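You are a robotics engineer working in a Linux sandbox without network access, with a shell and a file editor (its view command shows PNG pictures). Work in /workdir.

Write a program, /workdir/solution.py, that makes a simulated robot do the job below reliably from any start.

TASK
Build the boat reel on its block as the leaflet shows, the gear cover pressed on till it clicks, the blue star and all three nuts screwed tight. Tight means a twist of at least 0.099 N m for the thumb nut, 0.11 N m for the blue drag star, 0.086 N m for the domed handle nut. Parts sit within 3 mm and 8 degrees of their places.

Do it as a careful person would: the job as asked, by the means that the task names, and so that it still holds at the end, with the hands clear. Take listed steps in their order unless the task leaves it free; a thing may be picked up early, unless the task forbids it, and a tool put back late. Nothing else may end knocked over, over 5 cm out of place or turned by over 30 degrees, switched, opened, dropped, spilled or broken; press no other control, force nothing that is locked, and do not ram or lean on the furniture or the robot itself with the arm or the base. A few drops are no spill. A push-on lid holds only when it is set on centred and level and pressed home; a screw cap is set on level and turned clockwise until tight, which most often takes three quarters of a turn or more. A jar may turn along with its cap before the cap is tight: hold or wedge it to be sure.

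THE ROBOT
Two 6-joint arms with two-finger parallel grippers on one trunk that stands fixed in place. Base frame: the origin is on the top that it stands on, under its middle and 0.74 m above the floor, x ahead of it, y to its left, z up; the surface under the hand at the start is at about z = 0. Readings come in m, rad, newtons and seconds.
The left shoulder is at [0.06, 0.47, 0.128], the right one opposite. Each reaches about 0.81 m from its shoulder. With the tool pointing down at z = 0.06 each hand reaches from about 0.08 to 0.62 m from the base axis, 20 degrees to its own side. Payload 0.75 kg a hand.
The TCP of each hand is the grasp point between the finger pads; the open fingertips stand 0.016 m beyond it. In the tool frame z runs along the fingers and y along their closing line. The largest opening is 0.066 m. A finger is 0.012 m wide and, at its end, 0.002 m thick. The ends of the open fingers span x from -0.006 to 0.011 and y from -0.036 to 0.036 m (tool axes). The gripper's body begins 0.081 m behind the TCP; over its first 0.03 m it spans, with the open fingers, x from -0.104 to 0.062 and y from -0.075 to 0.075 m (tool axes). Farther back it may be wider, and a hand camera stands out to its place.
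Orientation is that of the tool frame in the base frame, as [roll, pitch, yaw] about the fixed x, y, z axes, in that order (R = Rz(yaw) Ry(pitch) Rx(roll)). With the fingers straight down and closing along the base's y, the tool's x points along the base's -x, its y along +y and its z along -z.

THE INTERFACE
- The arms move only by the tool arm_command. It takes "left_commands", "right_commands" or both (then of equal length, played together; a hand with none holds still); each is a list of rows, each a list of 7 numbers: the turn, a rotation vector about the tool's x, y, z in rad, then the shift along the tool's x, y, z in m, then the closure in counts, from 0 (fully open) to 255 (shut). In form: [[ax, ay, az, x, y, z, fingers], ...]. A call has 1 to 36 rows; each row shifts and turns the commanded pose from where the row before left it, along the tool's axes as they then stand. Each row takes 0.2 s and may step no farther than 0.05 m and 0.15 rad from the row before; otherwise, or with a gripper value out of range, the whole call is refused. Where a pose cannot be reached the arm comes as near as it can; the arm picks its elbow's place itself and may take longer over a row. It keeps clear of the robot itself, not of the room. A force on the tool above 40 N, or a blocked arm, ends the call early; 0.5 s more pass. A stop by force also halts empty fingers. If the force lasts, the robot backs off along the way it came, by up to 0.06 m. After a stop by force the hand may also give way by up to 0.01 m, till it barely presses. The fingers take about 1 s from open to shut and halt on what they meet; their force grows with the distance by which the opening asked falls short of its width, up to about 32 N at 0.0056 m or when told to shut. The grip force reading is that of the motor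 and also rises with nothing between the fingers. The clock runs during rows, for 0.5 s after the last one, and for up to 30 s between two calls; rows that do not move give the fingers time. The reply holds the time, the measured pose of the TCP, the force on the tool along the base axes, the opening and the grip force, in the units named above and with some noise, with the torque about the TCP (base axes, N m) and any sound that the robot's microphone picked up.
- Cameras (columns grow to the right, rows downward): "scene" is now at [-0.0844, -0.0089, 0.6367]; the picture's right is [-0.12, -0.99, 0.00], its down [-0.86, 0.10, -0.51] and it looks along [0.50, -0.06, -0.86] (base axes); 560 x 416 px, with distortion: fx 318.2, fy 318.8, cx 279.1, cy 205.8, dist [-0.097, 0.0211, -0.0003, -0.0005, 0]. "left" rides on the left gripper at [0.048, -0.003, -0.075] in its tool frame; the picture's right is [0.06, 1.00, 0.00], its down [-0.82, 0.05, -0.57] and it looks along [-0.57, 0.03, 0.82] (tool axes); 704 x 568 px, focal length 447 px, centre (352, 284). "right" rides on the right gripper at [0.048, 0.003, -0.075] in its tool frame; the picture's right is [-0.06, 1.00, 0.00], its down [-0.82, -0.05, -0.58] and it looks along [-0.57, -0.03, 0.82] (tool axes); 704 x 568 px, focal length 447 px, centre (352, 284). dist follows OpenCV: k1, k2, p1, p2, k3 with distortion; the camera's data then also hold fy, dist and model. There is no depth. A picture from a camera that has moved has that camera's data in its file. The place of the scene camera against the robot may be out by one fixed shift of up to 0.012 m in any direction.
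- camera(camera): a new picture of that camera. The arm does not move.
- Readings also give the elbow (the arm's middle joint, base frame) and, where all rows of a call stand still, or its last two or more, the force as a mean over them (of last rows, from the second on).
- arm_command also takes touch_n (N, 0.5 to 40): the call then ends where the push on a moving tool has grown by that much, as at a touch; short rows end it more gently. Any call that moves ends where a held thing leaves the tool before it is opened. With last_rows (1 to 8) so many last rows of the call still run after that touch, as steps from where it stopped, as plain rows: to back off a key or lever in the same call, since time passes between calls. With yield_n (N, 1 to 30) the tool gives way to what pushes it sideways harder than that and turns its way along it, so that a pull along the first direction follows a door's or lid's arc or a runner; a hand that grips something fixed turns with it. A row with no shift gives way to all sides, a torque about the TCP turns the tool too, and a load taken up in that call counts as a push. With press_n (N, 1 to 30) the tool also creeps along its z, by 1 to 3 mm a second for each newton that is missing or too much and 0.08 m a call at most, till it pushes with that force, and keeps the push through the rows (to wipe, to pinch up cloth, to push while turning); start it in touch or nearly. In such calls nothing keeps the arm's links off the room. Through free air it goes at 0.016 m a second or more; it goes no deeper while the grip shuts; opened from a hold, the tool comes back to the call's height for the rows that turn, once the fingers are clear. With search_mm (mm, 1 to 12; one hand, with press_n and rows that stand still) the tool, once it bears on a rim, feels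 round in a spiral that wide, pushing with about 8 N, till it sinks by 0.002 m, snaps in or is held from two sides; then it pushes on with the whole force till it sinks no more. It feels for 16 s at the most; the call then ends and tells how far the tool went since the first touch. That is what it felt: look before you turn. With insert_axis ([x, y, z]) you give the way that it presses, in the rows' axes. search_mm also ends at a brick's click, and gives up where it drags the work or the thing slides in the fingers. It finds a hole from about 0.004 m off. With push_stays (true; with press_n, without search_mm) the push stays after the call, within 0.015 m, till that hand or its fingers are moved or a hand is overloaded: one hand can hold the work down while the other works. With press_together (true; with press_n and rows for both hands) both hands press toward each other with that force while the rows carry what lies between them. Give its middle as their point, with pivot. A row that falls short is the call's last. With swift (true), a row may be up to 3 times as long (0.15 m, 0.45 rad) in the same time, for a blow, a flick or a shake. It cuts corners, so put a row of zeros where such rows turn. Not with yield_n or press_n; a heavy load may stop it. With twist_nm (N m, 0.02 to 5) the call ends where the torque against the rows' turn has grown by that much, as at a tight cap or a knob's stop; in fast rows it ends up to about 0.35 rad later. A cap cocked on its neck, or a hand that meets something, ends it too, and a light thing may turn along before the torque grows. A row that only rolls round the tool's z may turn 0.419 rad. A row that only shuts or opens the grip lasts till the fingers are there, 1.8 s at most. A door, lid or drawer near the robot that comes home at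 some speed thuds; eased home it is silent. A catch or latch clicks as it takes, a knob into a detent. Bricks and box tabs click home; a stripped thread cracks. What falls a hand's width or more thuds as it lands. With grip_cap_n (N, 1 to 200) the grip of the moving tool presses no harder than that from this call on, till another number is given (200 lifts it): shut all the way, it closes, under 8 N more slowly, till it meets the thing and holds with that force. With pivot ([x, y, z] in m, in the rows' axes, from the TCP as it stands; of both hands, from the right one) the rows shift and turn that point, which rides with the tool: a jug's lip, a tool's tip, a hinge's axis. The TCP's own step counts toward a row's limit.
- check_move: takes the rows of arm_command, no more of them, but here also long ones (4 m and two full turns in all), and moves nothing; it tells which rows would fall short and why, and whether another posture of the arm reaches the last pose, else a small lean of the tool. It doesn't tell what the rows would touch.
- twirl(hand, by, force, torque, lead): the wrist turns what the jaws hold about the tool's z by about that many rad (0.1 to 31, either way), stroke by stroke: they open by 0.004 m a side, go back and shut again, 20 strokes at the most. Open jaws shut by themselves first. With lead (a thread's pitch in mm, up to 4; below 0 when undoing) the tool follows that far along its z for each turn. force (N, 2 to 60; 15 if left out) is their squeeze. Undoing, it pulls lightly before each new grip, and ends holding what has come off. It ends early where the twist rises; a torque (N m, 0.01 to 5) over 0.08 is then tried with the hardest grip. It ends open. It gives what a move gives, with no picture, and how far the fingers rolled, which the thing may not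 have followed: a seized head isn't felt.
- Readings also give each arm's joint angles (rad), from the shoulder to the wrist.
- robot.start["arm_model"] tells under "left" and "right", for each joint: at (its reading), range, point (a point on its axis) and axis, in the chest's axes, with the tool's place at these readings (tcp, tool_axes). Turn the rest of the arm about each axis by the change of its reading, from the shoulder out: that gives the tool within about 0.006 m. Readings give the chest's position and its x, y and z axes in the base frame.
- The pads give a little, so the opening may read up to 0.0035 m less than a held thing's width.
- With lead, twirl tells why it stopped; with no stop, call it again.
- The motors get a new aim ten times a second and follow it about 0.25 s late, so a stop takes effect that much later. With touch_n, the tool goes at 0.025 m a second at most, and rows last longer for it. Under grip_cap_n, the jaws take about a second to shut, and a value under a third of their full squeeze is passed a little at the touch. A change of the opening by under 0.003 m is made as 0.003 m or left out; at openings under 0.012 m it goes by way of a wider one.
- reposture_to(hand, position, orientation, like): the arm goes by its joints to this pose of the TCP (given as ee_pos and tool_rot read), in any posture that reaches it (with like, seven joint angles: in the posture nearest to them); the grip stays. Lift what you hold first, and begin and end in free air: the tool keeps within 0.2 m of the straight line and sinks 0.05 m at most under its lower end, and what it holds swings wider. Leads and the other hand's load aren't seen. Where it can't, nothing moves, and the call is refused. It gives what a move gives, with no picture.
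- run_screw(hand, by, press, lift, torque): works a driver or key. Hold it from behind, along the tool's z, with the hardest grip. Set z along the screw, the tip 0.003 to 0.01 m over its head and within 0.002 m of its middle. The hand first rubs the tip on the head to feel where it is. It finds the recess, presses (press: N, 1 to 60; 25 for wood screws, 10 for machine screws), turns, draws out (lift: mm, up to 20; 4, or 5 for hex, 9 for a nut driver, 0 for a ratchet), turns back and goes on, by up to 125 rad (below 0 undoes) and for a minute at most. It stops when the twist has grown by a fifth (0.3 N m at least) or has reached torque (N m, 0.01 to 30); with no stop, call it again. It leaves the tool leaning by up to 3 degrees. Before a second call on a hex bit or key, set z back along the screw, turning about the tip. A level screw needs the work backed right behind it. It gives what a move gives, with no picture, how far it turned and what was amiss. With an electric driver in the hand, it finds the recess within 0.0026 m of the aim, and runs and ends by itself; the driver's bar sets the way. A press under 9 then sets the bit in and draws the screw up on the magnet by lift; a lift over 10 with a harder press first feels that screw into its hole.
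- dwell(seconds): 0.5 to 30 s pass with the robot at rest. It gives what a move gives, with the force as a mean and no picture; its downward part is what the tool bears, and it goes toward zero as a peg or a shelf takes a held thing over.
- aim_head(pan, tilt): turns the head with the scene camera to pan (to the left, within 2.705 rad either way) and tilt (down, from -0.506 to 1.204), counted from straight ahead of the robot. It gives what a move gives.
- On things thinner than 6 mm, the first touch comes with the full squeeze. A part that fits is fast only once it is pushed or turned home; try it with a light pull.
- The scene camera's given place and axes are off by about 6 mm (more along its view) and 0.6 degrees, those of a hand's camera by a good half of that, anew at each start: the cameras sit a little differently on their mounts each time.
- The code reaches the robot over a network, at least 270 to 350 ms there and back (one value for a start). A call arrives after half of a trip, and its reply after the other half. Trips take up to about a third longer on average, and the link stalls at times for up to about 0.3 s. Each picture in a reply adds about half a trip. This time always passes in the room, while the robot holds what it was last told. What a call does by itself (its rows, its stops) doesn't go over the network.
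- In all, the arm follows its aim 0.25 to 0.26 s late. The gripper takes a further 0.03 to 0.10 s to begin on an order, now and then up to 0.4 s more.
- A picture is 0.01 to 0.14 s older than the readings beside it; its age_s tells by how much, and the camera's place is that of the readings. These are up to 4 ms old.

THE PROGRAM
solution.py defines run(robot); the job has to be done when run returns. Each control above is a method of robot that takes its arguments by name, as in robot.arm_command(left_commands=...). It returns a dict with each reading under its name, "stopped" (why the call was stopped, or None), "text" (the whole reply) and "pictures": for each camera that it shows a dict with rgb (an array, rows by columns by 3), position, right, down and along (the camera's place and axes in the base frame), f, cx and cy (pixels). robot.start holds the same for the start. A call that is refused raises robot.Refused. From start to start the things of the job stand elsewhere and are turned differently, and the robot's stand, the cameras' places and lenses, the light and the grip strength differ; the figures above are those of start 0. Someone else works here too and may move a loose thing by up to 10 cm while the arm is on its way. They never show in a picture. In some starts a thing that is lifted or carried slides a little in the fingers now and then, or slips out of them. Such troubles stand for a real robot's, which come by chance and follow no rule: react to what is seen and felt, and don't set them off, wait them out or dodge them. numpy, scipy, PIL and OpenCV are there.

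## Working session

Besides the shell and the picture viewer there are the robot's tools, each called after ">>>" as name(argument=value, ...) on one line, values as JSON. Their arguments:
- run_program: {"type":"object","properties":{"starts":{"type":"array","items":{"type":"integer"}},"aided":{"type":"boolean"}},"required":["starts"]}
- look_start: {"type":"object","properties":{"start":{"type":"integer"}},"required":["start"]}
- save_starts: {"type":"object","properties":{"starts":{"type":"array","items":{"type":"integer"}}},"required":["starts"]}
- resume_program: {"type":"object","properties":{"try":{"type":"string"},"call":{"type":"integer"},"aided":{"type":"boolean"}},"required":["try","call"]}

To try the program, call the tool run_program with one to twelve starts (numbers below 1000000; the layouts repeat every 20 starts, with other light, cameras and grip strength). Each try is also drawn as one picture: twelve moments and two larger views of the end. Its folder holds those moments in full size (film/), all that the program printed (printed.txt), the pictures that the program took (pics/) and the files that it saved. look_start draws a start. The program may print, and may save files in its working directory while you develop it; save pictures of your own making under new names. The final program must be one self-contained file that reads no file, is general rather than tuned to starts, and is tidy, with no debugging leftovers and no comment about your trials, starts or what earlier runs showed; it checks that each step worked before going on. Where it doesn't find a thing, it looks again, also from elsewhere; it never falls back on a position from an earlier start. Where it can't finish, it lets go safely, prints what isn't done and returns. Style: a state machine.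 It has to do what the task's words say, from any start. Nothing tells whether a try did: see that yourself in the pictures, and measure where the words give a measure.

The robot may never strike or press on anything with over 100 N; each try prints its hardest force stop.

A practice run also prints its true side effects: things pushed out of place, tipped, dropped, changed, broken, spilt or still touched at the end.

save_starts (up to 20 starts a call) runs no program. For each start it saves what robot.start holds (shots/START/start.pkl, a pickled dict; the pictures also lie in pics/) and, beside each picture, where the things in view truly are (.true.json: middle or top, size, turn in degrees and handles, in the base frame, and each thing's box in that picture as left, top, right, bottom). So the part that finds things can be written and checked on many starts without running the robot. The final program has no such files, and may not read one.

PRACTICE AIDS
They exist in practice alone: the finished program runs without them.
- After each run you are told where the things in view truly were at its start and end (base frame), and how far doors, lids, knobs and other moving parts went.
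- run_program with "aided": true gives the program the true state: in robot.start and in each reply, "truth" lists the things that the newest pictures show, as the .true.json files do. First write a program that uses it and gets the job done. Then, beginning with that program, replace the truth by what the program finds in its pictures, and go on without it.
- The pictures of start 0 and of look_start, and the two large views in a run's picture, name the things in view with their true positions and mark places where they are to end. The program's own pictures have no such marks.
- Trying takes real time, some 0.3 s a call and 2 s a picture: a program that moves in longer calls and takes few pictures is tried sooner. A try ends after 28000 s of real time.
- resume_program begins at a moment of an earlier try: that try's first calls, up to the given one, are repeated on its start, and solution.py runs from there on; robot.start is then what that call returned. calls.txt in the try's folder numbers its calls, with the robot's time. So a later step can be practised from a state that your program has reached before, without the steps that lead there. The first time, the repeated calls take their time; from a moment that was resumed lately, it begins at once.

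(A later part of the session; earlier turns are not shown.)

```bash
cd /workdir; awk '/^PICK main gear/{f=1} f' runs/032_start20/log.txt | cut -c1-200 | head -90
```

```text
PICK main gear left t=942 call 379 cpu 61 real 1072 cost 2.2 from [ 90. 170.  14.] tilt 1
    look 92 reach l: arm [ 0.5  0.1 -0. ] free main_gear [-0.1 -0.1  0.1 -0.1  0.1 -0.1] sup 0.65/34 frame 0.53/128 
    look 93 reach l: arm [-0.3  0.1 -0.2] free main_gear [ 0.   0.  -0.  -0.1  0.   0. ] sup 0.66/35 frame 0.52/128 
    look 94 pick l: arm [ 0.1 -0.  -0.3] free main_gear [ 0.  -0.  -0.  -0.1  0.  -0. ] sup 0.64/34 frame 0.51/130 
  close : t=967 gap 34.2 Mz 0.11 Fz -1 part [ 90.  169.9  14.2] tilt 0.4 yaw -134.9 tip [ 88.  168.3  20.1] lean 29 roll 1.94 
    look 95 pick l: arm [-0.1  0.   0. ] held main_gear [ 0.2 -0.3 -0.3 -0.2 -1.   0.1] sup 0.74/30 frame 0.51/121 
    look 96 pick l: arm [-0.1  0.1  0.3] held main_gear [ 0.1 -0.  -0.2 -0.  -0.   0. ] sup 0.75/30 frame 0.54/115 
  pick : t=971 gap 34.2 Mz 0.18 Fz -7 part [ 89.2 170.2  36.4] tilt 0.9 yaw -135.1 tip [ 87.1 168.   42. ] lean 30 roll 1.91 
CARRY main gear left t=971 call 394 cpu 63 real 1104
    look 97 carry l: arm [0.5 0.  0.3] held main_gear [ 0.2 -0.  -0.2  0.1  0.  -0.1] sup 0.73/30 frame 0.99/6 
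    look 98 carry l: arm [-0.1  0.2 -0.3] held main_gear [ 0.1  0.  -0.2 -0.   0.2  0. ] sup 0.71/30 frame 0.96/9 
  carry 58.0: t=980 gap 34.2 Mz -0.01 Fz 1 part [-0.4  2.  60.5] tilt 0.2 yaw 0.3 tip [ 3.1  2.1 65.8] lean 29 roll 0.04 
FIT main gear left t=980 call 398 cpu 64 real 1117
    look 99 centre l: arm [ 0.2 -0.2  0.2] held main_gear [ 0.1  0.  -0.1 -0.  -0.   0. ] sup 0.72/30 frame 0.89/10 
  centre 58.0: t=988 gap 34.2 Mz 0.00 Fz 0 part [-0.   0.3 58.8] tilt 0.7 yaw 0.0 tip [ 3.6  0.4 64.1] lean 29 roll 0.05 
  lower 51.0: t=992 gap 34.2 Mz -0.03 Fz 2 part [ 0.3  1.  53.4] tilt 0.1 yaw 0.1 tip [ 3.9  1.  58.7] lean 29 roll 0.04 
  lower 47.5: t=994 gap 34.2 Mz -0.04 Fz 5 part [-0.5  0.3 49.8] tilt 0.2 yaw 0.1 tip [ 3.1  0.3 55.1] lean 29 roll 0.04 
  lower 40.5: t=998 gap 34.2 Mz -0.01 Fz 8 part [ 0.5  0.4 43.7] tilt 0.3 yaw 0.1 tip [ 4.1  0.4 49. ] lean 29 roll 0.04 
  lower 2.0: t=1002 gap 34.2 Mz 0.01 Fz 10 part [ 1.1  0.1 13.2] tilt 0.9 yaw -0.0 tip [ 4.6  0.2 18.6] lean 30 roll 0.05 
    look 100 press l: arm [ 0.  -0.  -0.1] held main_gear [-0.2  0.2  0.2 -0.2  4.8 -0.1] sup 0.49/17 frame 0.82/28 ABSENT ['leaflet 0.42/12']
    look 101 refind l: arm [-0.  0. -0.] held main_gear [-0.3 -0.1 -0.  -0.  -0.2  0. ] sup 0.75/22 frame 0.86/27 ABSENT ['leaflet 0.39/12']
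  refind : t=1010 gap 34.2 Mz 0.03 Fz 0 part [-3.5 -0.1  9.5] tilt 8.6 yaw 0.0 tip [ 4.6 -0.  11.9] lean 30 roll 0.05 stopped in row 2 (left hand): it sank and bears again, or is held from
  press 6.0: t=1010 gap 34.2 Mz 0.03 Fz 0 part [-3.5 -0.1  9.5] tilt 8.6 yaw 0.0 tip [ 4.6 -0.  11.9] lean 30 roll 0.05 stopped in row 2 (left hand): it sank and bears again, or is held from
FIT: the main gear does not go on to its pin
RECOVER main gear left t=1010 call 410 cpu 67 real 1165 | stopped in row 2 (left hand): it sank and bears again, or is held from two sides; the commanded pose is now the measured one
CARRY main gear left t=1018 call 412 cpu 67 real 1173
    look 102 carry l: arm [0.2 0.2 0.1] held main_gear [ 0.  0. -0.  0. -0. -0.] sup 0.24/28 frame 0.00/0 ABSENT ['main gear 0.24/28']
    look 103 refind l: arm [-0.   0.  -0.1] held main_gear [ 0.3 -0.  -0.2  0.1  0.2 -0.1] sup 0.78/29 frame 0.00/0 
  refind : t=1022 gap 33.9 Mz 0.02 Fz 3 part [ 1.5  0.  62.6] tilt 1.8 yaw 0.1 tip [ 7.   0.2 71.9] lean 38 roll 0.06 
  carry 58.0: t=1022 gap 33.9 Mz 0.02 Fz 3 part [ 1.5  0.  62.6] tilt 1.8 yaw 0.1 tip [ 7.   0.2 71.9] lean 38 roll 0.06 
CARRY main gear left t=1022 call 416 cpu 69 real 1183
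    look 104 carry l: arm [-0.1  0.1  0.1] held main_gear [ 0.   0.1 -0.1 -0.2 -0.1  0.2] sup 0.77/29 frame 0.00/0 
    look 105 carry l: arm [-0.1  0.1 -0. ] held main_gear [ 0.1 -0.  -0.1 -0.   0.1  0. ] sup 0.76/29 frame 0.00/0 
  carry 58.0: t=1032 gap 33.9 Mz 0.00 Fz 4 part [-0.2 -0.1 63.3] tilt 0.2 yaw 0.1 tip [ 5.2  0.  72.7] lean 40 roll 0.06 
FIT main gear left t=1032 call 420 cpu 70 real 1191
    look 106 centre l: arm [ 0.  -0.   0.2] held main_gear [ 0.  -0.  -0.   0.1  0.1 -0. ] sup 0.77/29 frame 0.00/0 
    look 107 centre l: arm [-0. -0.  0.] held main_gear [ 0. -0. -0.  0.  0. -0.] sup 0.77/29 frame 0.00/0 
    look 108 centre l: arm [ 0. -0. -0.] held main_gear [ 0. -0. -0.  0.  0. -0.] sup 0.76/29 frame 0.00/0 
  centre 58.0: t=1049 gap 34.2 Mz 0.00 Fz -2 part [ 0.2  0.1 58.5] tilt 0.4 yaw 0.1 tip [ 5.7  0.3 67.9] lean 40 roll 0.07 
  lower 51.0: t=1053 gap 34.2 Mz 0.03 Fz 4 part [-0.6 -0.1 50.3] tilt 0.5 yaw 0.1 tip [ 5.   0.  59.6] lean 40 roll 0.06 
  lower 47.5: t=1056 gap 33.9 Mz -0.01 Fz 2 part [-0.5 -1.2 46.4] tilt 0.6 yaw 0.0 tip [ 5.1 -1.  55.7] lean 40 roll 0.06 
  lower 40.5: t=1058 gap 33.9 Mz 0.02 Fz 10 part [ 0.2 -0.7 46. ] tilt 0.2 yaw -0.0 tip [ 5.7 -0.5 55.4] lean 40 roll 0.07 
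    look 109 press l: arm [0.  0.1 0.1] held main_gear [ 0.  0. -0. -0.  0.  0.] sup 0.36/24 frame 0.78/11 ABSENT ['main gear 0.36/24']
    look 110 refind l: arm [-0.1 -0.   0.1] held main_gear [-0.5 -0.   0.5  0.  -0.2 -0. ] sup 0.65/16 frame 0.76/11 
  refind : t=1066 gap 34.2 Mz -0.01 Fz 4 part [-5.9 -0.1 41.7] tilt 20.2 yaw 0.1 tip [ 6.1  0.1 49.5] lean 41 roll 0.07 stopped in row 2 (left hand): it sank and bears again, or is held from
  press 6.0: t=1066 gap 34.2 Mz -0.01 Fz 4 part [-5.9 -0.1 41.7] tilt 20.2 yaw 0.1 tip [ 6.1  0.1 49.5] lean 41 roll 0.07 stopped in row 2 (left hand): it sank and bears again, or is held from
  lower 2.0: t=1080 gap 16.8 Mz 0.01 Fz 24 part [ 11.6 -12.5  39.3] tilt 5.2 yaw -1.5 tip [ 19.1 -12.6  51.5] lean 66 roll 2.82 
    look 111 press l: arm [-0.3  0.2 -0. ] held main_gear [-0.3 -0.1 -0.2 -0.7  1.1  1.3] sup 0.48/10 frame 0.00/0 ABSENT ['side plate 0.33/36']
  refind : t=1097 gap 15.4 Mz 0.08 Fz 5 part [ 13.1 -13.2  39.9] tilt 2.0 yaw -4.0 tip [ 21.2 -13.3  51.5] lean 64 roll 2.22 
  press 6.0: t=1097 gap 15.4 Mz 0.08 Fz 5 part [ 13.1 -13.2  39.9] tilt 2.0 yaw -4.0 tip [ 21.2 -13.3  51.5] lean 64 roll 2.22 
FIT: the main gear is not to be made out between the fingers
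RECOVER main gear left t=1097 call 442 cpu 76 real 1320 | None
  put_back : t=1118 gap 49.6 Mz 0.18 Fz -7 part [-146.3  140.2   27.1] tilt 32.8 yaw -59.5 tip [-139.6  128.3   61.3] lean 29 roll 1.88 
SEARCH main gear t=1121 call 450 cpu 76 real 1346
    look 112 peek l: arm [0.2 0.4 0.5]  frame 0.42/3 ABSENT ['leaflet 0.03/20']
    look 113 peek l: arm [-0.6 -0.1 -0.4]  frame 0.00/0 
  note t=1134 look 113: expect main gear@[ 90. 169.  20.] t2 w0.00 e-12.0 | 
    look 114 peek l: arm [ 0.1 -0.1 -0.2]  frame 0.42/53 ABSENT ['leaflet 0.13/53']
    look 115 peek l: arm [ 0.   0.3 -0.3]  frame 0.00/0 ABSENT ['leaflet 0.42/77']
    look 116 peek l: arm [ 0.2 -0.   0.2]  frame 0.00/0 ABSENT ['leaflet 0.38/57']
    look 117 peek l: arm [-0.1  0.4  0.4]  frame 0.00/0 
    look 118 peek l: arm [0.6 0.2 0.1]  frame 0.34/7 
    look 119 peek r: arm [0.4 0.1 0.2]  frame 0.00/0 ABSENT ['leaflet 0.16/52']
    look 120 peek r: arm [0.3 0.2 0.2]  frame 0.27/17 ABSENT ['thumb nut 0.23/27']
    look 121 peek l: arm [-0.  -0.2 -0.4]  frame 0.55/49 
    look 122 peek l: arm [ 0.2 -0.   0.3]  frame 0.00/0 ABSENT ['leaflet 0.36/34']
    look 123 peek r: arm [ 0.   0.1 -0.5]  frame 0.00/0 ABSENT ['leaflet 0.12/53']
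    look 124 peek r: arm [0.4 0.3 0.3]  frame 0.21/145 ABSENT ['side plate 0.12/68', 'thumb nut 0.23/31']
    look 125 peek r: arm [-0.3 -0.1 -0.3]  frame 0.21/143 ABSENT ['side plate 0.10/39', 'spool 0.29/24']
  note t=1240 look 125: follow [-106.  -87.   21.]
    look 126 peek r: arm [-0.4 -0.1 -0.2]  frame 0.33/35 
    look 127 peek r: arm [-0.5  0.3 -0.5]  frame 0.00/0 ABSENT ['leaflet 0.20/28']
  note t=1252 look 127: follow [  10. -279.   14.]
    look 128 peek r: arm [-0.1  0.2 -0.5]  frame 0.00/0 
  note t=1256 look 128: follow [  49. -274.   21.]
    look 129 peek l: arm [-0.1  0.  -0.8]  frame 0.41/64 ABSENT ['side plate 0.37/30']
    look 130 peek r: arm [-0.2 -0.4 -0.4]  frame 0.00/0 
    look 131 peek r: arm [0.3 0.5 0.2]  frame 0.01/1 
  note t=1286 look 131: follow [-197. -172.   19.]
    look 132 peek l: arm [-0.1 -0.4 -0.1]  frame 0.00/0 
    look 133 peek l: arm [0.  0.4 0.3]  frame 0.29/166 ABSENT ['side plate 0.24/90', 'thumb nut 0.44/29']
    look 134 peek l: arm [ 0.1  0.1 -0.4]  frame 0.00/0 
    look 135 peek l: arm [0. 0. 0.]  frame 0.00/0 ABSENT ['leaflet 0.22/29']
    look 136 peek l: arm [0.3 0.1 0.4]  frame 0.27/140 ABSENT ['side plate 0.23/84', 'thumb nut 0.26/30', 'thumb nut 0.44/33']
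    look 137 peek l: arm [-0.1  0.2  0. ]  frame 0.00/0 ABSENT ['leaflet 0.37/68']
    look 138 peek l: arm [-0.1  0.2 -0. ]  frame 0.01/3 
    look 139 peek r: arm [ 0.1  0.1 -0.1]  frame 0.31/149 ABSENT ['side plate 0.22/84', 'thumb nut 0.22/28', 'thumb nut 0.37/24']
    look 140 peek l: arm [ 0.   0.2 -0.1]  frame 0.18/41 ABSENT ['leaflet 0.39/64']
    look 141 peek r: arm [0.1 0.1 0.5]  frame 0.24/155 ABSENT ['side plate 0.23/94', 'thumb nut 0.35/30', 'spool 0.39/17']
    look 142 peek l: arm [-0.2  0.5  0.4]  frame 0.00/0 
```

```bash
cd /workdir; cat tools/L.py; python tools/L.py 032_start20 99 100 101 109 110 111
```

```text
import sys,glob; from PIL import Image
run=sys.argv[1]; d=sorted(glob.glob(f'/workdir/runs/{run}*'))[-1]; ns=[int(a) for a in sys.argv[2:]]
ims=[Image.open(f'{d}/L{n:03d}.jpg').crop((102,60,602,500)) for n in ns]; c=min(len(ims),3); W=Image.new('RGB',(500*c,440*((len(ims)+c-1)//c)))
for k,i in enumerate(ims): W.paste(i,(k%c*500,k//c*440))
W.save('/workdir/pics/m.png')
```

View /workdir/pics/m.png

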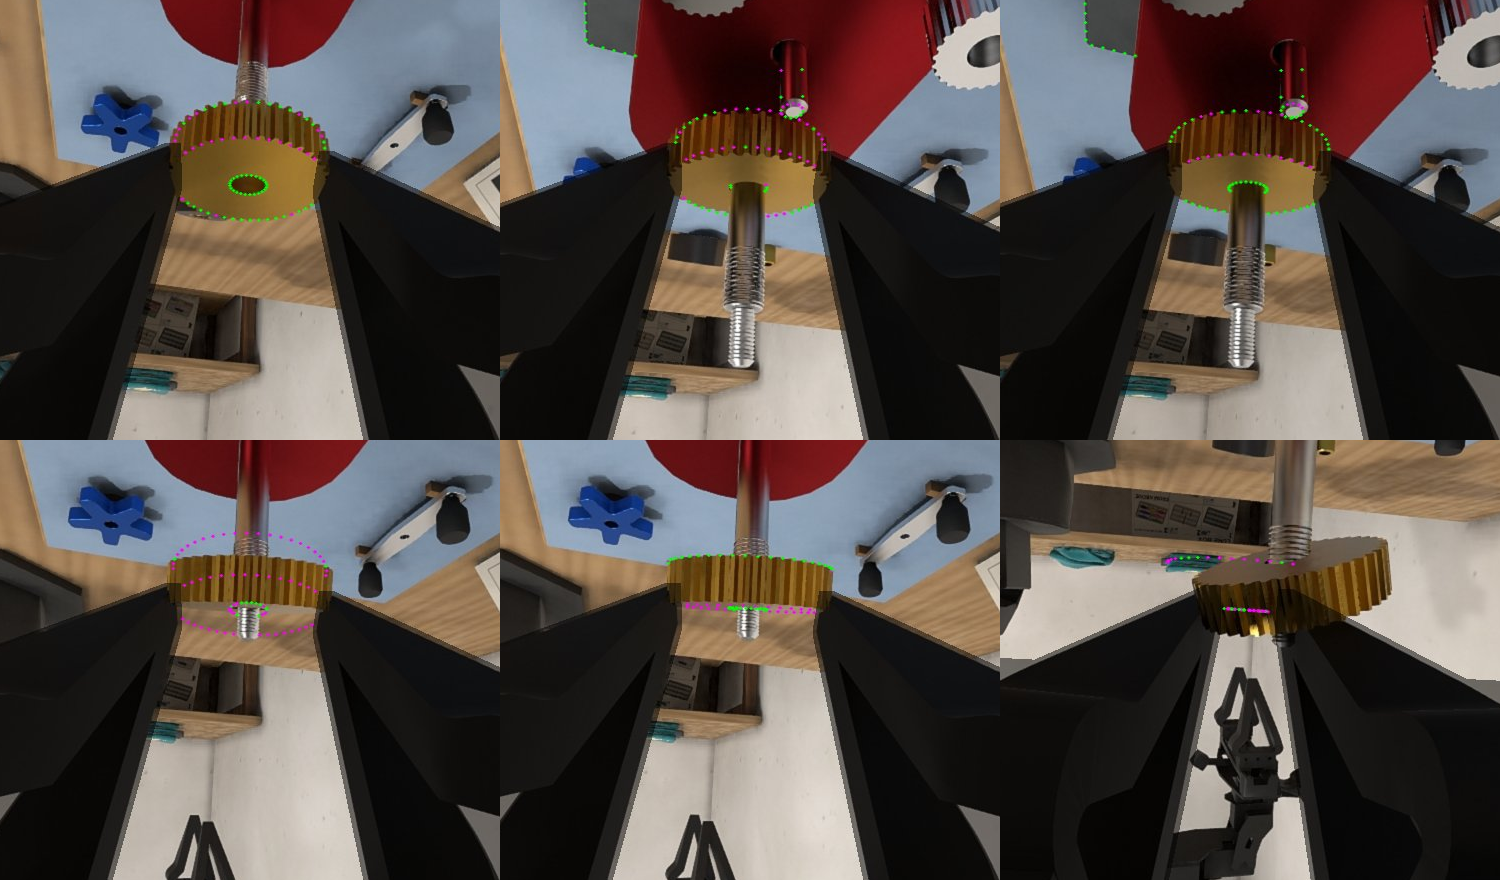

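```bash
cd /workdir; for s in 21 22 26 5; do echo "=== $s"; grep -n -E "^[A-Z_]+: " runs/032_start$s/log.txt | cut -c1-150; done; awk '/^PICK crank/{f=1} f' runs/032_start21/log.txt | cut -c1-190 | head -60
```

```text
=== 21
445:CARRY: the crank lay badly in the fingers
=== 22
58:FIT: the spool does not go on to its pin
348:CHOOSE: the black disc is not to be found
538:CHOOSE: the black disc is not to be found
727:CHOOSE: the black disc is not to be found
917:CHOOSE: the black disc is not to be found
1097:CARRY: the steel disc lay badly in the fingers
1250:CARRY: the crank lay badly in the fingers
1271:CARRY: the crank is not to be made out between the fingers
1277:CARRY: the crank is not to be made out between the fingers
=== 26
450:SCREW: the drag star is not where it was
488:CARRY: the crank lay badly in the fingers
=== 5
418:CARRY: the crank lay badly in the fingers
445:FIT: the crank is not to be made out between the fingers
451:CARRY: the crank is not to be made out between the fingers
PICK crank right t=1657 call 686 cpu 94 real 2083 cost 0.9 from [  80. -150.   21.] tilt 0
    look 181 reach r: arm [-0.4  0.7 -0.1] free crank [ 0.  -0.1 -0.  -0.  -0.1 -0. ] sup 0.78/89 frame 0.00/0 
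    look 182 reach r: arm [ 0.1  0.  -0.1] free crank [ 0.  -0.   0.  -0.  -0.1 -0. ] sup 0.79/88 frame 0.00/0 
    look 183 pick r: arm [-0.2  0.1 -0. ] free crank [ 0.  -0.  -0.  -0.  -0.1 -0. ] sup 0.78/88 frame 0.00/0 
  close : t=1680 gap 15.8 Mz -0.02 Fz 0 part [  80.2 -150.    20.8] tilt 0.3 yaw -179.9 tip [  79.2 -152.6   17.5] lean 10 roll 2.22 
    look 184 pick r: arm [ 0.1 -0.   0.1] held crank [ 0.1 -0.7 -0.6 -0.6 -0.2 -0.3] sup 0.85/72 frame 0.00/0 
    look 185 pick r: arm [0.2 0.  0.1] held crank [-0.3 -0.1  0.1  0.7  0.   0.2] sup 0.78/73 frame 0.00/0 
  pick : t=1684 gap 15.8 Mz -0.07 Fz -8 part [  80.  -151.6   45.2] tilt 0.7 yaw -179.8 tip [  79.8 -153.9   41.5] lean 9 roll 2.23 
CARRY crank right t=1684 call 700 cpu 95 real 2107
  put_back : t=1695 gap 31.9 Mz -0.04 Fz -7 part [  79.9 -149.    23.3] tilt 0.3 yaw -179.4 tip [  80.3 -151.    49.4] lean 10 roll 2.21 
CARRY: the crank lay badly in the fingers
RECOVER crank right t=1695 call 704 cpu 95 real 2115 | None
SEARCH crank t=1698 call 705 cpu 95 real 2117
    look 186 peek r: arm [-0.1  0.1  0.2]  frame 0.68/13 
    look 187 peek r: arm [-0.6 -0.5 -0.2]  frame 0.28/6 
  note t=1709 look 187: expect crank@[  80. -149.   34.] t1 w0.74 e25.5 | 
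  missing []
CHOOSE crank t=1709 call 711 cpu 96 real 2128
PICK crank right t=1709 call 711 cpu 96 real 2128 cost 0.9 from [  79. -149.   22.] tilt 1
    look 188 reach r: arm [ 0.2  0.1 -0. ] free crank [ 0.5  0.2  0.1  4.3 -2.3  0.3] sup 0.82/89 frame 0.00/0 
    look 189 reach r: arm [-0.4 -0.2 -0.1] free crank [-0.  -0.2 -0.2 -0.7  0.   0.1] sup 0.83/87 frame 0.00/0 
    look 190 pick r: arm [-0.   0.  -0.2] free crank [-0.  -0.1 -0.2 -0.7 -0.   0.1] sup 0.86/84 frame 0.00/0 
  close : t=1732 gap 15.8 Mz -0.02 Fz -0 part [  79.9 -148.8   22.2] tilt 2.4 yaw -179.4 tip [  80.4 -149.9   20.9] lean 13 roll 2.18 
    look 191 pick r: arm [-0.  0.  0.] held crank [-0.4  0.6  0.1 -0.5 -1.  -0.1] sup 0.83/76 frame 0.00/0 
    look 192 pick r: arm [-0.  -0.  -0.1] held crank [-0.3 -0.   0.2  0.1 -0.   0.1] sup 0.77/76 frame 0.00/0 
  pick : t=1736 gap 15.8 Mz -0.06 Fz -7 part [  80.3 -150.3   45.7] tilt 2.0 yaw -179.4 tip [  80.2 -150.7   44.8] lean 13 roll 2.20 
CARRY crank right t=1736 call 725 cpu 97 real 2150
    look 193 carry r: arm [0.1 0.1 0.3] held crank [ 0.2 -0.1 -0.1  0.1  0.2  0. ] sup 0.78/76 frame 0.85/94 
    look 194 carry r: arm [-0.2 -0.1  0. ] held crank [-0.   0.  -0.1 -0.1  0.2 -0.1] sup 0.76/76 frame 0.82/89 
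  carry 12.5: t=1744 gap 15.8 Mz 0.02 Fz 5 part [ 0.   0.1 13. ] tilt 0.1 yaw 0.2 tip [ 0.1  0.7 11.9] lean 12 roll 2.67 
FIT crank right t=1744 call 729 cpu 98 real 2158
    look 195 centre r: arm [-0.  -0.  -0.1] held crank [ 0.  0. -0. -0.  0. -0.] sup 0.77/76 frame 0.81/89 
  centre 12.5: t=1744 gap 15.8 Mz 0.02 Fz 5 part [ 0.   0.1 13. ] tilt 0.1 yaw 0.2 tip [ 0.2  0.8 11.8] lean 12 roll 2.67 
  lower 5.5: t=1749 gap 15.8 Mz -0.03 Fz 4 part [ 0.4 -0.4  6.5] tilt 0.2 yaw 0.1 tip [0.5 0.3 5.3] lean 12 roll 2.67 
  lower 2.0: t=1752 gap 15.8 Mz 0.00 Fz 4 part [-0.2 -0.4  3. ] tilt 0.0 yaw 0.2 tip [-0.1  0.3  1.9] lean 12 roll 2.67 
CHECK crank right t=1752 call 732 cpu 98 real 2170
    look 196 leave_seated r: arm [0.1 0.1 0.3] free crank [ 0.1 -0.6 -0.8  1.9  0.3 -0.2] sup 0.80/82 frame 0.87/108 
  leave_seated : t=1756 gap 31.9 Mz 0.00 Fz -7 part [-0.1  0.6 -0.8] tilt 1.9 yaw -0.1 tip [-0.3 -0.6 31.6] lean 12 roll 2.67 
CHOOSE domed nut t=1756 call 735 cpu 98 real 2175
PICK domed nut right t=1756 call 735 cpu 98 real 2176 cost 5.1 from [  10. -298.   -1.] tilt 0
    look 197 reach r: arm [-0.2  0.2 -0. ] free domed_nut [ 0. -0. -0. -0. -0. -0.] sup 0.83/35 frame 0.00/0 
    look 198 reach r: arm [-0.   0.4 -0.1] free domed_nut [ 0. -0.  0. -0.  0. -0.] sup 0.86/40 frame 0.00/0 
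    look 199 pick r: arm [ 0.   0.1 -0.2] free domed_nut [ 0. -0. -0. -0. -0.  0.] sup 0.81/42 frame 0.00/0 
  close : t=1778 gap 14.7 Mz 0.00 Fz 0 part [  10.2 -298.2   -0.7] tilt 0.4 yaw -60.1 tip [   9.4 -299.     4.2] lean 3 roll 1.62 
    look 200 pick r: arm [ 0.  0. -0.] held domed_nut [-0.1 -0.9 -0.1 -0.8 -0.1 -0. ] sup 0.87/26 frame 0.00/0 
    look 201 pick r: arm [-0. -0. -0.] held domed_nut [-0.   0.  -0.  -0.5 -1.  -0. ] sup 0.85/26 frame 0.00/0 
  pick : t=1782 gap 14.7 Mz 0.04 Fz -8 part [   9.8 -299.1   26. ] tilt 2.3 yaw -60.3 tip [   9.7 -299.3   30.7] lean 3 roll 1.63 
CARRY domed nut right t=1782 call 749 cpu 99 real 2197
    look 202 carry r: arm [ 0.  -0.1  0.3] held domed_nut [-0.1 -0.   0.   0.   0.2  0. ] sup 0.91/26 frame 0.75/64 
    look 203 carry r: arm [-0.  -0.1 -0. ] held domed_nut [-0.  -0.  -0.   0.2  0.1  0. ] sup 0.88/26 frame 0.78/62 
  carry 9.2: t=1796 gap 14.7 Mz 0.01 Fz 6 part [-0.3 -0.4  9.6] tilt 0.2 yaw 0.0 tip [-0.2 -0.5 14.3] lean 5 roll -2.78 
FIT domed nut right t=1796 call 754 cpu 100 real 2214
    look 204 centre r: arm [ 0.1 -0.1  0.1] held domed_nut [-0.  -0.   0.1  0.1 -0.  -0. ] sup 0.88/26 frame 0.75/63 
    look 205 centre r: arm [ 0.1  0.  -0. ] held domed_nut [ 0.   0.   0.  -0.2  0.  -0.1] sup 0.91/26 frame 0.74/58 
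  centre 9.2: t=1809 gap 14.7 Mz -0.03 Fz 1 part [0.1 0.  8.9] tilt 0.8 yaw 0.2 tip [ 0.1 -0.1 13.7] lean 4 roll -2.79 
  lower 3.5: t=1813 gap 14.7 Mz -0.02 Fz 6 part [ 0.2 -0.   5.3] tilt 0.2 yaw 0.3 tip [ 0.2 -0.1 10. ] lean 5 roll -2.79 
  lower 5.0: t=1813 gap 14.7 Mz -0.02 Fz 6 part [ 0.2 -0.   5.3] tilt 0.2 yaw 0.3 tip [ 0.2 -0.1 10. ] lean 5 roll -2.79 
SCREW domed nut right t=1813 call 764 cpu 100 real 2241
  _stroke 129.0: t=1825 gap 14.7 Mz 0.07 Fz 5 part [ 0.2 -0.   4.5] tilt 0.2 yaw 79.8 tip [-0.1 -0.1  9.5] lean 5 roll 2.08 
    look 206 _regrip r: arm [-0.  -0.1 -0.2] free domed_nut [ 0.2  0.2 -0.  -0.2 -0.3 -0.1] sup 0.84/43 frame 0.98/55 
```

```bash
cd /workdir; awk '/^FIT crank/{f=1} f' runs/032_start26/log.txt | cut -c1-190 | grep -v "reach\|pick r\|pick l"| tail -50
```

```text
  lower 5.0: t=1889 gap 13.9 Mz 0.03 Fz 15 part [ 0.7 -0.4  5. ] tilt 1.1 yaw 0.9 tip [ 1.4 -0.2  7.3] lean 3 roll -0.74 
SCREW domed nut right t=1889 call 801 cpu 107 real 2336
    look 222 _regrip r: arm [0.2 0.1 0. ] free domed_nut [-0.1 -0.4  0.4 -1.   1.5  0. ] sup 0.95/43 frame 0.96/94 ABSENT ['crank 0.39/29']
  close : t=1903 gap 13.9 Mz 0.01 Fz 0 part [ 0.4 -0.1  5.4] tilt 1.7 yaw 0.9 tip [ 0.1 -1.5  7.9] lean 5 roll -2.20 
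  _stroke 111.8: t=1916 gap 13.9 Mz 0.01 Fz 0 part [ 0.4 -0.1  4.6] tilt 1.7 yaw 80.9 tip [ 2.  -0.5  7.8] lean 4 roll 2.69 
    look 223 _regrip r: arm [-0.  -0.  -0.2] free domed_nut [-0.  -0.2  0.4 -0.1 -0.5 -0. ] sup 0.94/42 frame 0.96/65 ABSENT ['crank 0.35/44']
  close : t=1926 gap 14.6 Mz -0.04 Fz 6 part [0.2 0.1 5. ] tilt 1.2 yaw 80.9 tip [0.3 0.6 8.1] lean 4 roll -2.20 
  _stroke 111.8: t=1935 gap 13.9 Mz 0.10 Fz -0 part [0.2 0.1 4.2] tilt 1.2 yaw 160.5 tip [-0.7  0.4  7.2] lean 4 roll 2.69 
    look 224 _regrip r: arm [ 0.2  0.  -0.3] free domed_nut [ 0.1 -0.1  0.1 -0.2 -0.6 -0.5] sup 0.95/41 frame 0.97/65 ABSENT ['crank 0.32/44']
  close : t=1944 gap 14.6 Mz -0.07 Fz -0 part [0.  0.  4.3] tilt 0.6 yaw 160.0 tip [0.5 1.2 5.8] lean 5 roll -2.21 
  _stroke 111.8: t=1957 gap 13.9 Mz 0.00 Fz 0 part [0.  0.  3.5] tilt 0.6 yaw -120.3 tip [0.6 0.4 6.3] lean 4 roll 2.69 
    look 225 _regrip r: arm [ 0.3 -0.  -0.1] free domed_nut [-0.1  0.   0.1  0.   0.2 -0.1] sup 0.93/42 frame 0.97/71 ABSENT ['crank 0.34/40']
  close : t=1966 gap 14.3 Mz -0.05 Fz -0 part [0.1 0.1 3.6] tilt 0.8 yaw -120.4 tip [0.3 1.4 6.3] lean 5 roll -2.20 
  _stroke 111.8: t=1979 gap 13.9 Mz 0.04 Fz 4 part [0.1 0.2 2.8] tilt 0.8 yaw -40.7 tip [-0.5  0.8  6.1] lean 4 roll 2.69 
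    look 226 _regrip r: arm [ 0.2  0.1 -0. ] free domed_nut [-0.  -0.   0.1  0.  -0.1 -0.3] sup 0.94/41 frame 0.97/67 ABSENT ['crank 0.31/43']
  close : t=1990 gap 14.3 Mz -0.02 Fz 2 part [0.1 0.2 2.9] tilt 0.7 yaw -41.0 tip [0.6 1.5 4.6] lean 5 roll -2.21 
  _stroke 111.8: t=2000 gap 13.9 Mz 0.09 Fz -4 part [0.1 0.2 2.1] tilt 0.7 yaw 38.9 tip [-0.7  0.6  4.5] lean 4 roll 2.68 
    look 227 _regrip r: arm [ 0.1 -0.1  0. ] free domed_nut [-0.1  0.   0.1 -0.1  0.2  0.2] sup 0.96/41 frame 0.97/75 ABSENT ['crank 0.33/40']
  close : t=2009 gap 14.6 Mz -0.05 Fz 0 part [0.1 0.3 2.2] tilt 0.9 yaw 39.1 tip [0.2 1.2 4.7] lean 5 roll -2.20 
  _stroke 111.8: t=2020 gap 13.9 Mz 0.09 Fz -3 part [0.1 0.3 1.4] tilt 0.9 yaw 119.0 tip [-0.9  0.9  4.1] lean 4 roll 2.69 
    look 228 _regrip r: arm [ 0.3  0.  -0.1] free domed_nut [-0.  -0.   0.1 -0.3  0.  -0.5] sup 0.91/41 frame 0.98/68 ABSENT ['crank 0.33/40']
  close : t=2029 gap 13.9 Mz -0.03 Fz 6 part [0.1 0.3 1.5] tilt 1.1 yaw 118.5 tip [ 0.1 -0.   4.7] lean 5 roll -2.21 
  _stroke 111.8: t=2039 gap 13.9 Mz 0.04 Fz 3 part [0.1 0.3 0.7] tilt 1.1 yaw -161.6 tip [0.5 0.4 4.4] lean 4 roll 2.68 
    look 229 _regrip r: arm [ 0.2 -0.   0. ] free domed_nut [-0.   0.   0.1  0.2 -0.   0.4] sup 0.89/41 frame 0.98/73 ABSENT ['crank 0.29/41']
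  close : t=2049 gap 14.6 Mz -0.06 Fz 0 part [0.1 0.3 0.9] tilt 1.0 yaw -161.2 tip [0.2 1.2 2.8] lean 5 roll -2.20 
  _stroke 111.8: t=2059 gap 13.9 Mz 0.02 Fz -1 part [0.1 0.3 0.1] tilt 1.0 yaw -81.0 tip [-0.8  1.   2.1] lean 4 roll 2.68 
    look 230 _regrip r: arm [0.2 0.  0.1] free domed_nut [-0.1 -0.1  0.2 -0.3  0.3 -0. ] sup 0.95/41 frame 0.97/74 ABSENT ['crank 0.30/38']
  close : t=2068 gap 14.6 Mz -0.08 Fz -1 part [0.1 0.5 0.3] tilt 1.3 yaw -81.0 tip [0.3 0.6 1.5] lean 5 roll -2.21 
  _stroke 111.8: t=2072 gap 13.9 Mz -0.10 Fz 6 part [0.1 0.5 0.1] tilt 1.3 yaw -134.7 tip [1.2 0.6 1.5] lean 4 roll -1.26 stopped in row 8 (right hand): the torque grew by the amount asked; 
    look 231 _regrip r: arm [0.2 0.1 0.2] free domed_nut [ 0.1  0.1  0.5  0.5  0.1 -1.6] sup 0.85/42 frame 0.84/96 ABSENT ['crank 0.25/47']
  close : t=2082 gap 13.9 Mz 0.00 Fz -1 part [0.1 0.3 0.6] tilt 1.3 yaw -136.2 tip [2.1 1.  3.4] lean 4 roll -1.26 
  _stroke 111.8: t=2088 gap 14.9 Mz 0.09 Fz 1 part [0.1 0.3 0.5] tilt 1.3 yaw -170.0 tip [ 2.2 -0.2  3.5] lean 4 roll -0.67 
    look 232 _regrip r: arm [ 0.2 -0.  -0.1] free domed_nut [-0.  -0.1  0.  -0.3  0.1  0.1] sup 0.88/42 frame 0.96/58 ABSENT ['crank 0.32/40']
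  close : t=2097 gap 14.9 Mz -0.01 Fz 4 part [0.1 0.3 0.5] tilt 1.4 yaw -169.9 tip [0.2 0.5 2.1] lean 4 roll -2.20 
  _stroke 111.8: t=2099 gap 14.3 Mz -0.08 Fz 3 part [0.1 0.3 0.5] tilt 1.4 yaw 171.0 tip [0.8 1.3 2.5] lean 4 roll -1.86 stopped in row 5 (right hand): the torque grew by the amount asked; t
    look 233 _regrip r: arm [ 0.1  0.1 -0.1] free domed_nut [-0.   0.  -0.1 -0.1 -0.2 -3.4] sup 0.91/42 frame 0.97/72 ABSENT ['crank 0.40/38']
  close : t=2107 gap 13.9 Mz 0.02 Fz -0 part [0.2 0.3 0.4] tilt 1.3 yaw 167.6 tip [1.6 2.2 1.9] lean 4 roll -1.87 
  _stroke 111.8: t=2108 gap 14.3 Mz 0.02 Fz 9 part [0.2 0.3 0.4] tilt 1.3 yaw 164.9 tip [1.8 2.7 1.8] lean 4 roll -1.82 stopped in row 3 (right hand): the torque grew by the amount asked; th
    look 234 _regrip r: arm [ 0.2 -0.   0. ] free domed_nut [ 0.   0.  -0.3 -0.  -0.4  0.7] sup 0.91/42 frame 0.96/68 ABSENT ['crank 0.37/43']
  close : t=2116 gap 14.3 Mz 0.08 Fz 3 part [0.2 0.3 0.1] tilt 0.9 yaw 165.6 tip [1.6 2.3 1.6] lean 4 roll -1.81 
  _stroke 180.6: t=2120 gap 14.3 Mz -0.03 Fz 0 part [0.2 0.3 0. ] tilt 0.9 yaw 131.1 tip [3.2 1.4 1.8] lean 4 roll -1.21 
    look 235 _regrip r: arm [ 0.2 -0.  -0.1] free domed_nut [-0.   0.1  0.5  0.5  0.3  0.2] sup 0.88/42 frame 0.83/95 ABSENT ['crank 0.29/48']
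  close : t=2124 gap 14.3 Mz -0.08 Fz -1 part [0.3 0.2 0.5] tilt 1.1 yaw 131.4 tip [2.3 1.3 1.7] lean 4 roll -1.21 
  _stroke 180.6: t=2126 gap 13.9 Mz -0.03 Fz 6 part [0.3 0.2 0.4] tilt 1.1 yaw 121.0 tip [2.5 1.1 1.8] lean 4 roll -1.02 stopped in row 5 (right hand): the torque grew by the amount asked; t
CHECK domed nut right t=2126 call 897 cpu 118 real 2859
    look 236 leave_seated r: arm [ 0.3 -0.  -0.1] free domed_nut [-0.2  0.   0.4  0.7 -0.2 -0. ] sup 0.92/37 frame 0.81/89 ABSENT ['crank 0.31/56']
  leave_seated : t=2130 gap 22.0 Mz -0.04 Fz -6 part [0.1 0.2 0.4] tilt 0.8 yaw 121.0 tip [ 2.9  0.7 28.3] lean 4 roll -1.03 
CHOOSE  t=2130 call 900 cpu 119 real 2865
FINISH  t=2130 call 900 cpu 119 real 2865
The reel is built.
```

```bash
cd /workdir; awk '/^PICK crank/{f=1} f' runs/032_start26/log.txt | cut -c1-190 | grep -v "reach\|pick r\|pick l"| head -42 | tail -28; python tools/L.py 032_start26 213 214 219 221 222 236
```

```text
  close : t=1792 gap 15.8 Mz 0.00 Fz 1 part [  79.9 -150.5   22.5] tilt 3.0 yaw -0.1 tip [  79.5 -148.6   20.7] lean 13 roll -0.46 
  pick : t=1795 gap 15.8 Mz 0.05 Fz -7 part [  78.9 -150.4   43.2] tilt 2.9 yaw 0.2 tip [  79.1 -149.1   42.6] lean 13 roll -0.46 
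CARRY crank right t=1795 call 766 cpu 103 real 2172
    look 208 carry r: arm [-0.1  0.1  0.1] held crank [-0.2 -0.1 -0.2  2.2  1.3  1.2] sup 0.74/76 frame 0.80/106 
    look 209 carry r: arm [-0.1  0.1  0. ] held crank [ 0.1 -0.  -0.1  0.3  0.2 -0. ] sup 0.77/77 frame 0.80/104 
  carry 12.5: t=1807 gap 15.8 Mz 0.03 Fz 4 part [-0.2 -0.1 13. ] tilt 0.5 yaw -0.1 tip [-0.2  1.1 12.2] lean 11 roll 2.93 
FIT crank right t=1807 call 770 cpu 104 real 2184
    look 210 centre r: arm [-0.  -0.  -0.1] held crank [ 0.1  0.  -0.1  0.   0.1  0. ] sup 0.78/77 frame 0.82/104 
  centre 12.5: t=1807 gap 15.8 Mz 0.03 Fz 4 part [-0.2 -0.2 13.1] tilt 0.6 yaw -0.1 tip [-0.2  1.1 12.2] lean 11 roll 2.93 
  lower 5.5: t=1812 gap 15.8 Mz 0.00 Fz 13 part [-1.4 -1.8 10.2] tilt 0.8 yaw 0.1 tip [-1.4 -0.6  9.3] lean 11 roll 2.93 
    look 211 press r: arm [0.1 0.  0.2] held crank [ 0.  -0.1 -0.   1.2 -0.4 -2.3] sup 0.77/68 frame 0.82/96 
  press 6.0: t=1821 gap 15.8 Mz -0.02 Fz -4 part [-0.2  0.6 -1.7] tilt 0.6 yaw 3.4 tip [-0.3  1.9 -2.6] lean 11 roll 2.92 stopped in row 2 (right hand): it sank and bears again, or is held f
  lower 2.0: t=1821 gap 15.8 Mz -0.02 Fz -4 part [-0.2  0.6 -1.7] tilt 0.6 yaw 3.4 tip [-0.3  1.9 -2.6] lean 11 roll 2.92 stopped in row 2 (right hand): it sank and bears again, or is held f
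CHECK crank right t=1821 call 774 cpu 105 real 2217
    look 212 leave_seated r: arm [0.  0.1 0.1] free crank [-0.2 -0.7 -0.7  2.2 -0.2  0.1] sup 0.77/89 frame 0.85/103 
  leave_seated : t=1826 gap 23.9 Mz -0.04 Fz -6 part [ 0.3  0.7 -0.7] tilt 2.2 yaw 3.7 tip [ 0.6  1.6 24.4] lean 11 roll 2.91 
CHOOSE domed nut t=1826 call 777 cpu 105 real 2226
PICK domed nut right t=1826 call 777 cpu 105 real 2226 cost 4.2 from [ -27. -288.   -1.] tilt 1
  close : t=1846 gap 14.9 Mz 0.11 Fz 6 part [ -27.1 -287.5   -0.4] tilt 1.2 yaw 89.9 tip [ -27.4 -286.9    3.4] lean 4 roll -0.61 
  pick : t=1850 gap 14.9 Mz -0.05 Fz -7 part [ -26.1 -287.    25.1] tilt 0.3 yaw 90.1 tip [ -26.1 -286.2   28.9] lean 4 roll -0.60 
CARRY domed nut right t=1850 call 789 cpu 106 real 2246
    look 218 carry r: arm [ 0.  -0.  -0.1] held domed_nut [-0.1  0.  -0.3  0.4 -1.3 -0.1] sup 0.88/25 frame 0.85/88 
    look 219 carry r: arm [-0.2  0.   0.2] held domed_nut [-0.1 -0.1 -0.2  0.8 -0.5 -0. ] sup 0.93/23 frame 0.81/86 
  carry 9.2: t=1860 gap 14.6 Mz 0.00 Fz 2 part [-0.4  0.   5.9] tilt 0.3 yaw -0.1 tip [0.2 0.1 9.1] lean 2 roll -0.72 
FIT domed nut right t=1860 call 793 cpu 107 real 2260
    look 220 centre r: arm [ 0.  -0.   0.1] held domed_nut [ 0.  -0.  -0.1  0.1 -0.2 -0.1] sup 0.91/23 frame 0.80/88 
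  centre 9.2: t=1868 gap 14.6 Mz -0.01 Fz 1 part [-0.3 -0.1  8.4] tilt 0.7 yaw -0.0 tip [ 0.3  0.1 11.5] lean 2 roll -0.72 
  lower 3.5: t=1871 gap 14.6 Mz -0.02 Fz -2 part [0.1 0.1 6.3] tilt 0.3 yaw -0.0 tip [0.7 0.2 9.4] lean 2 roll -0.72 
```

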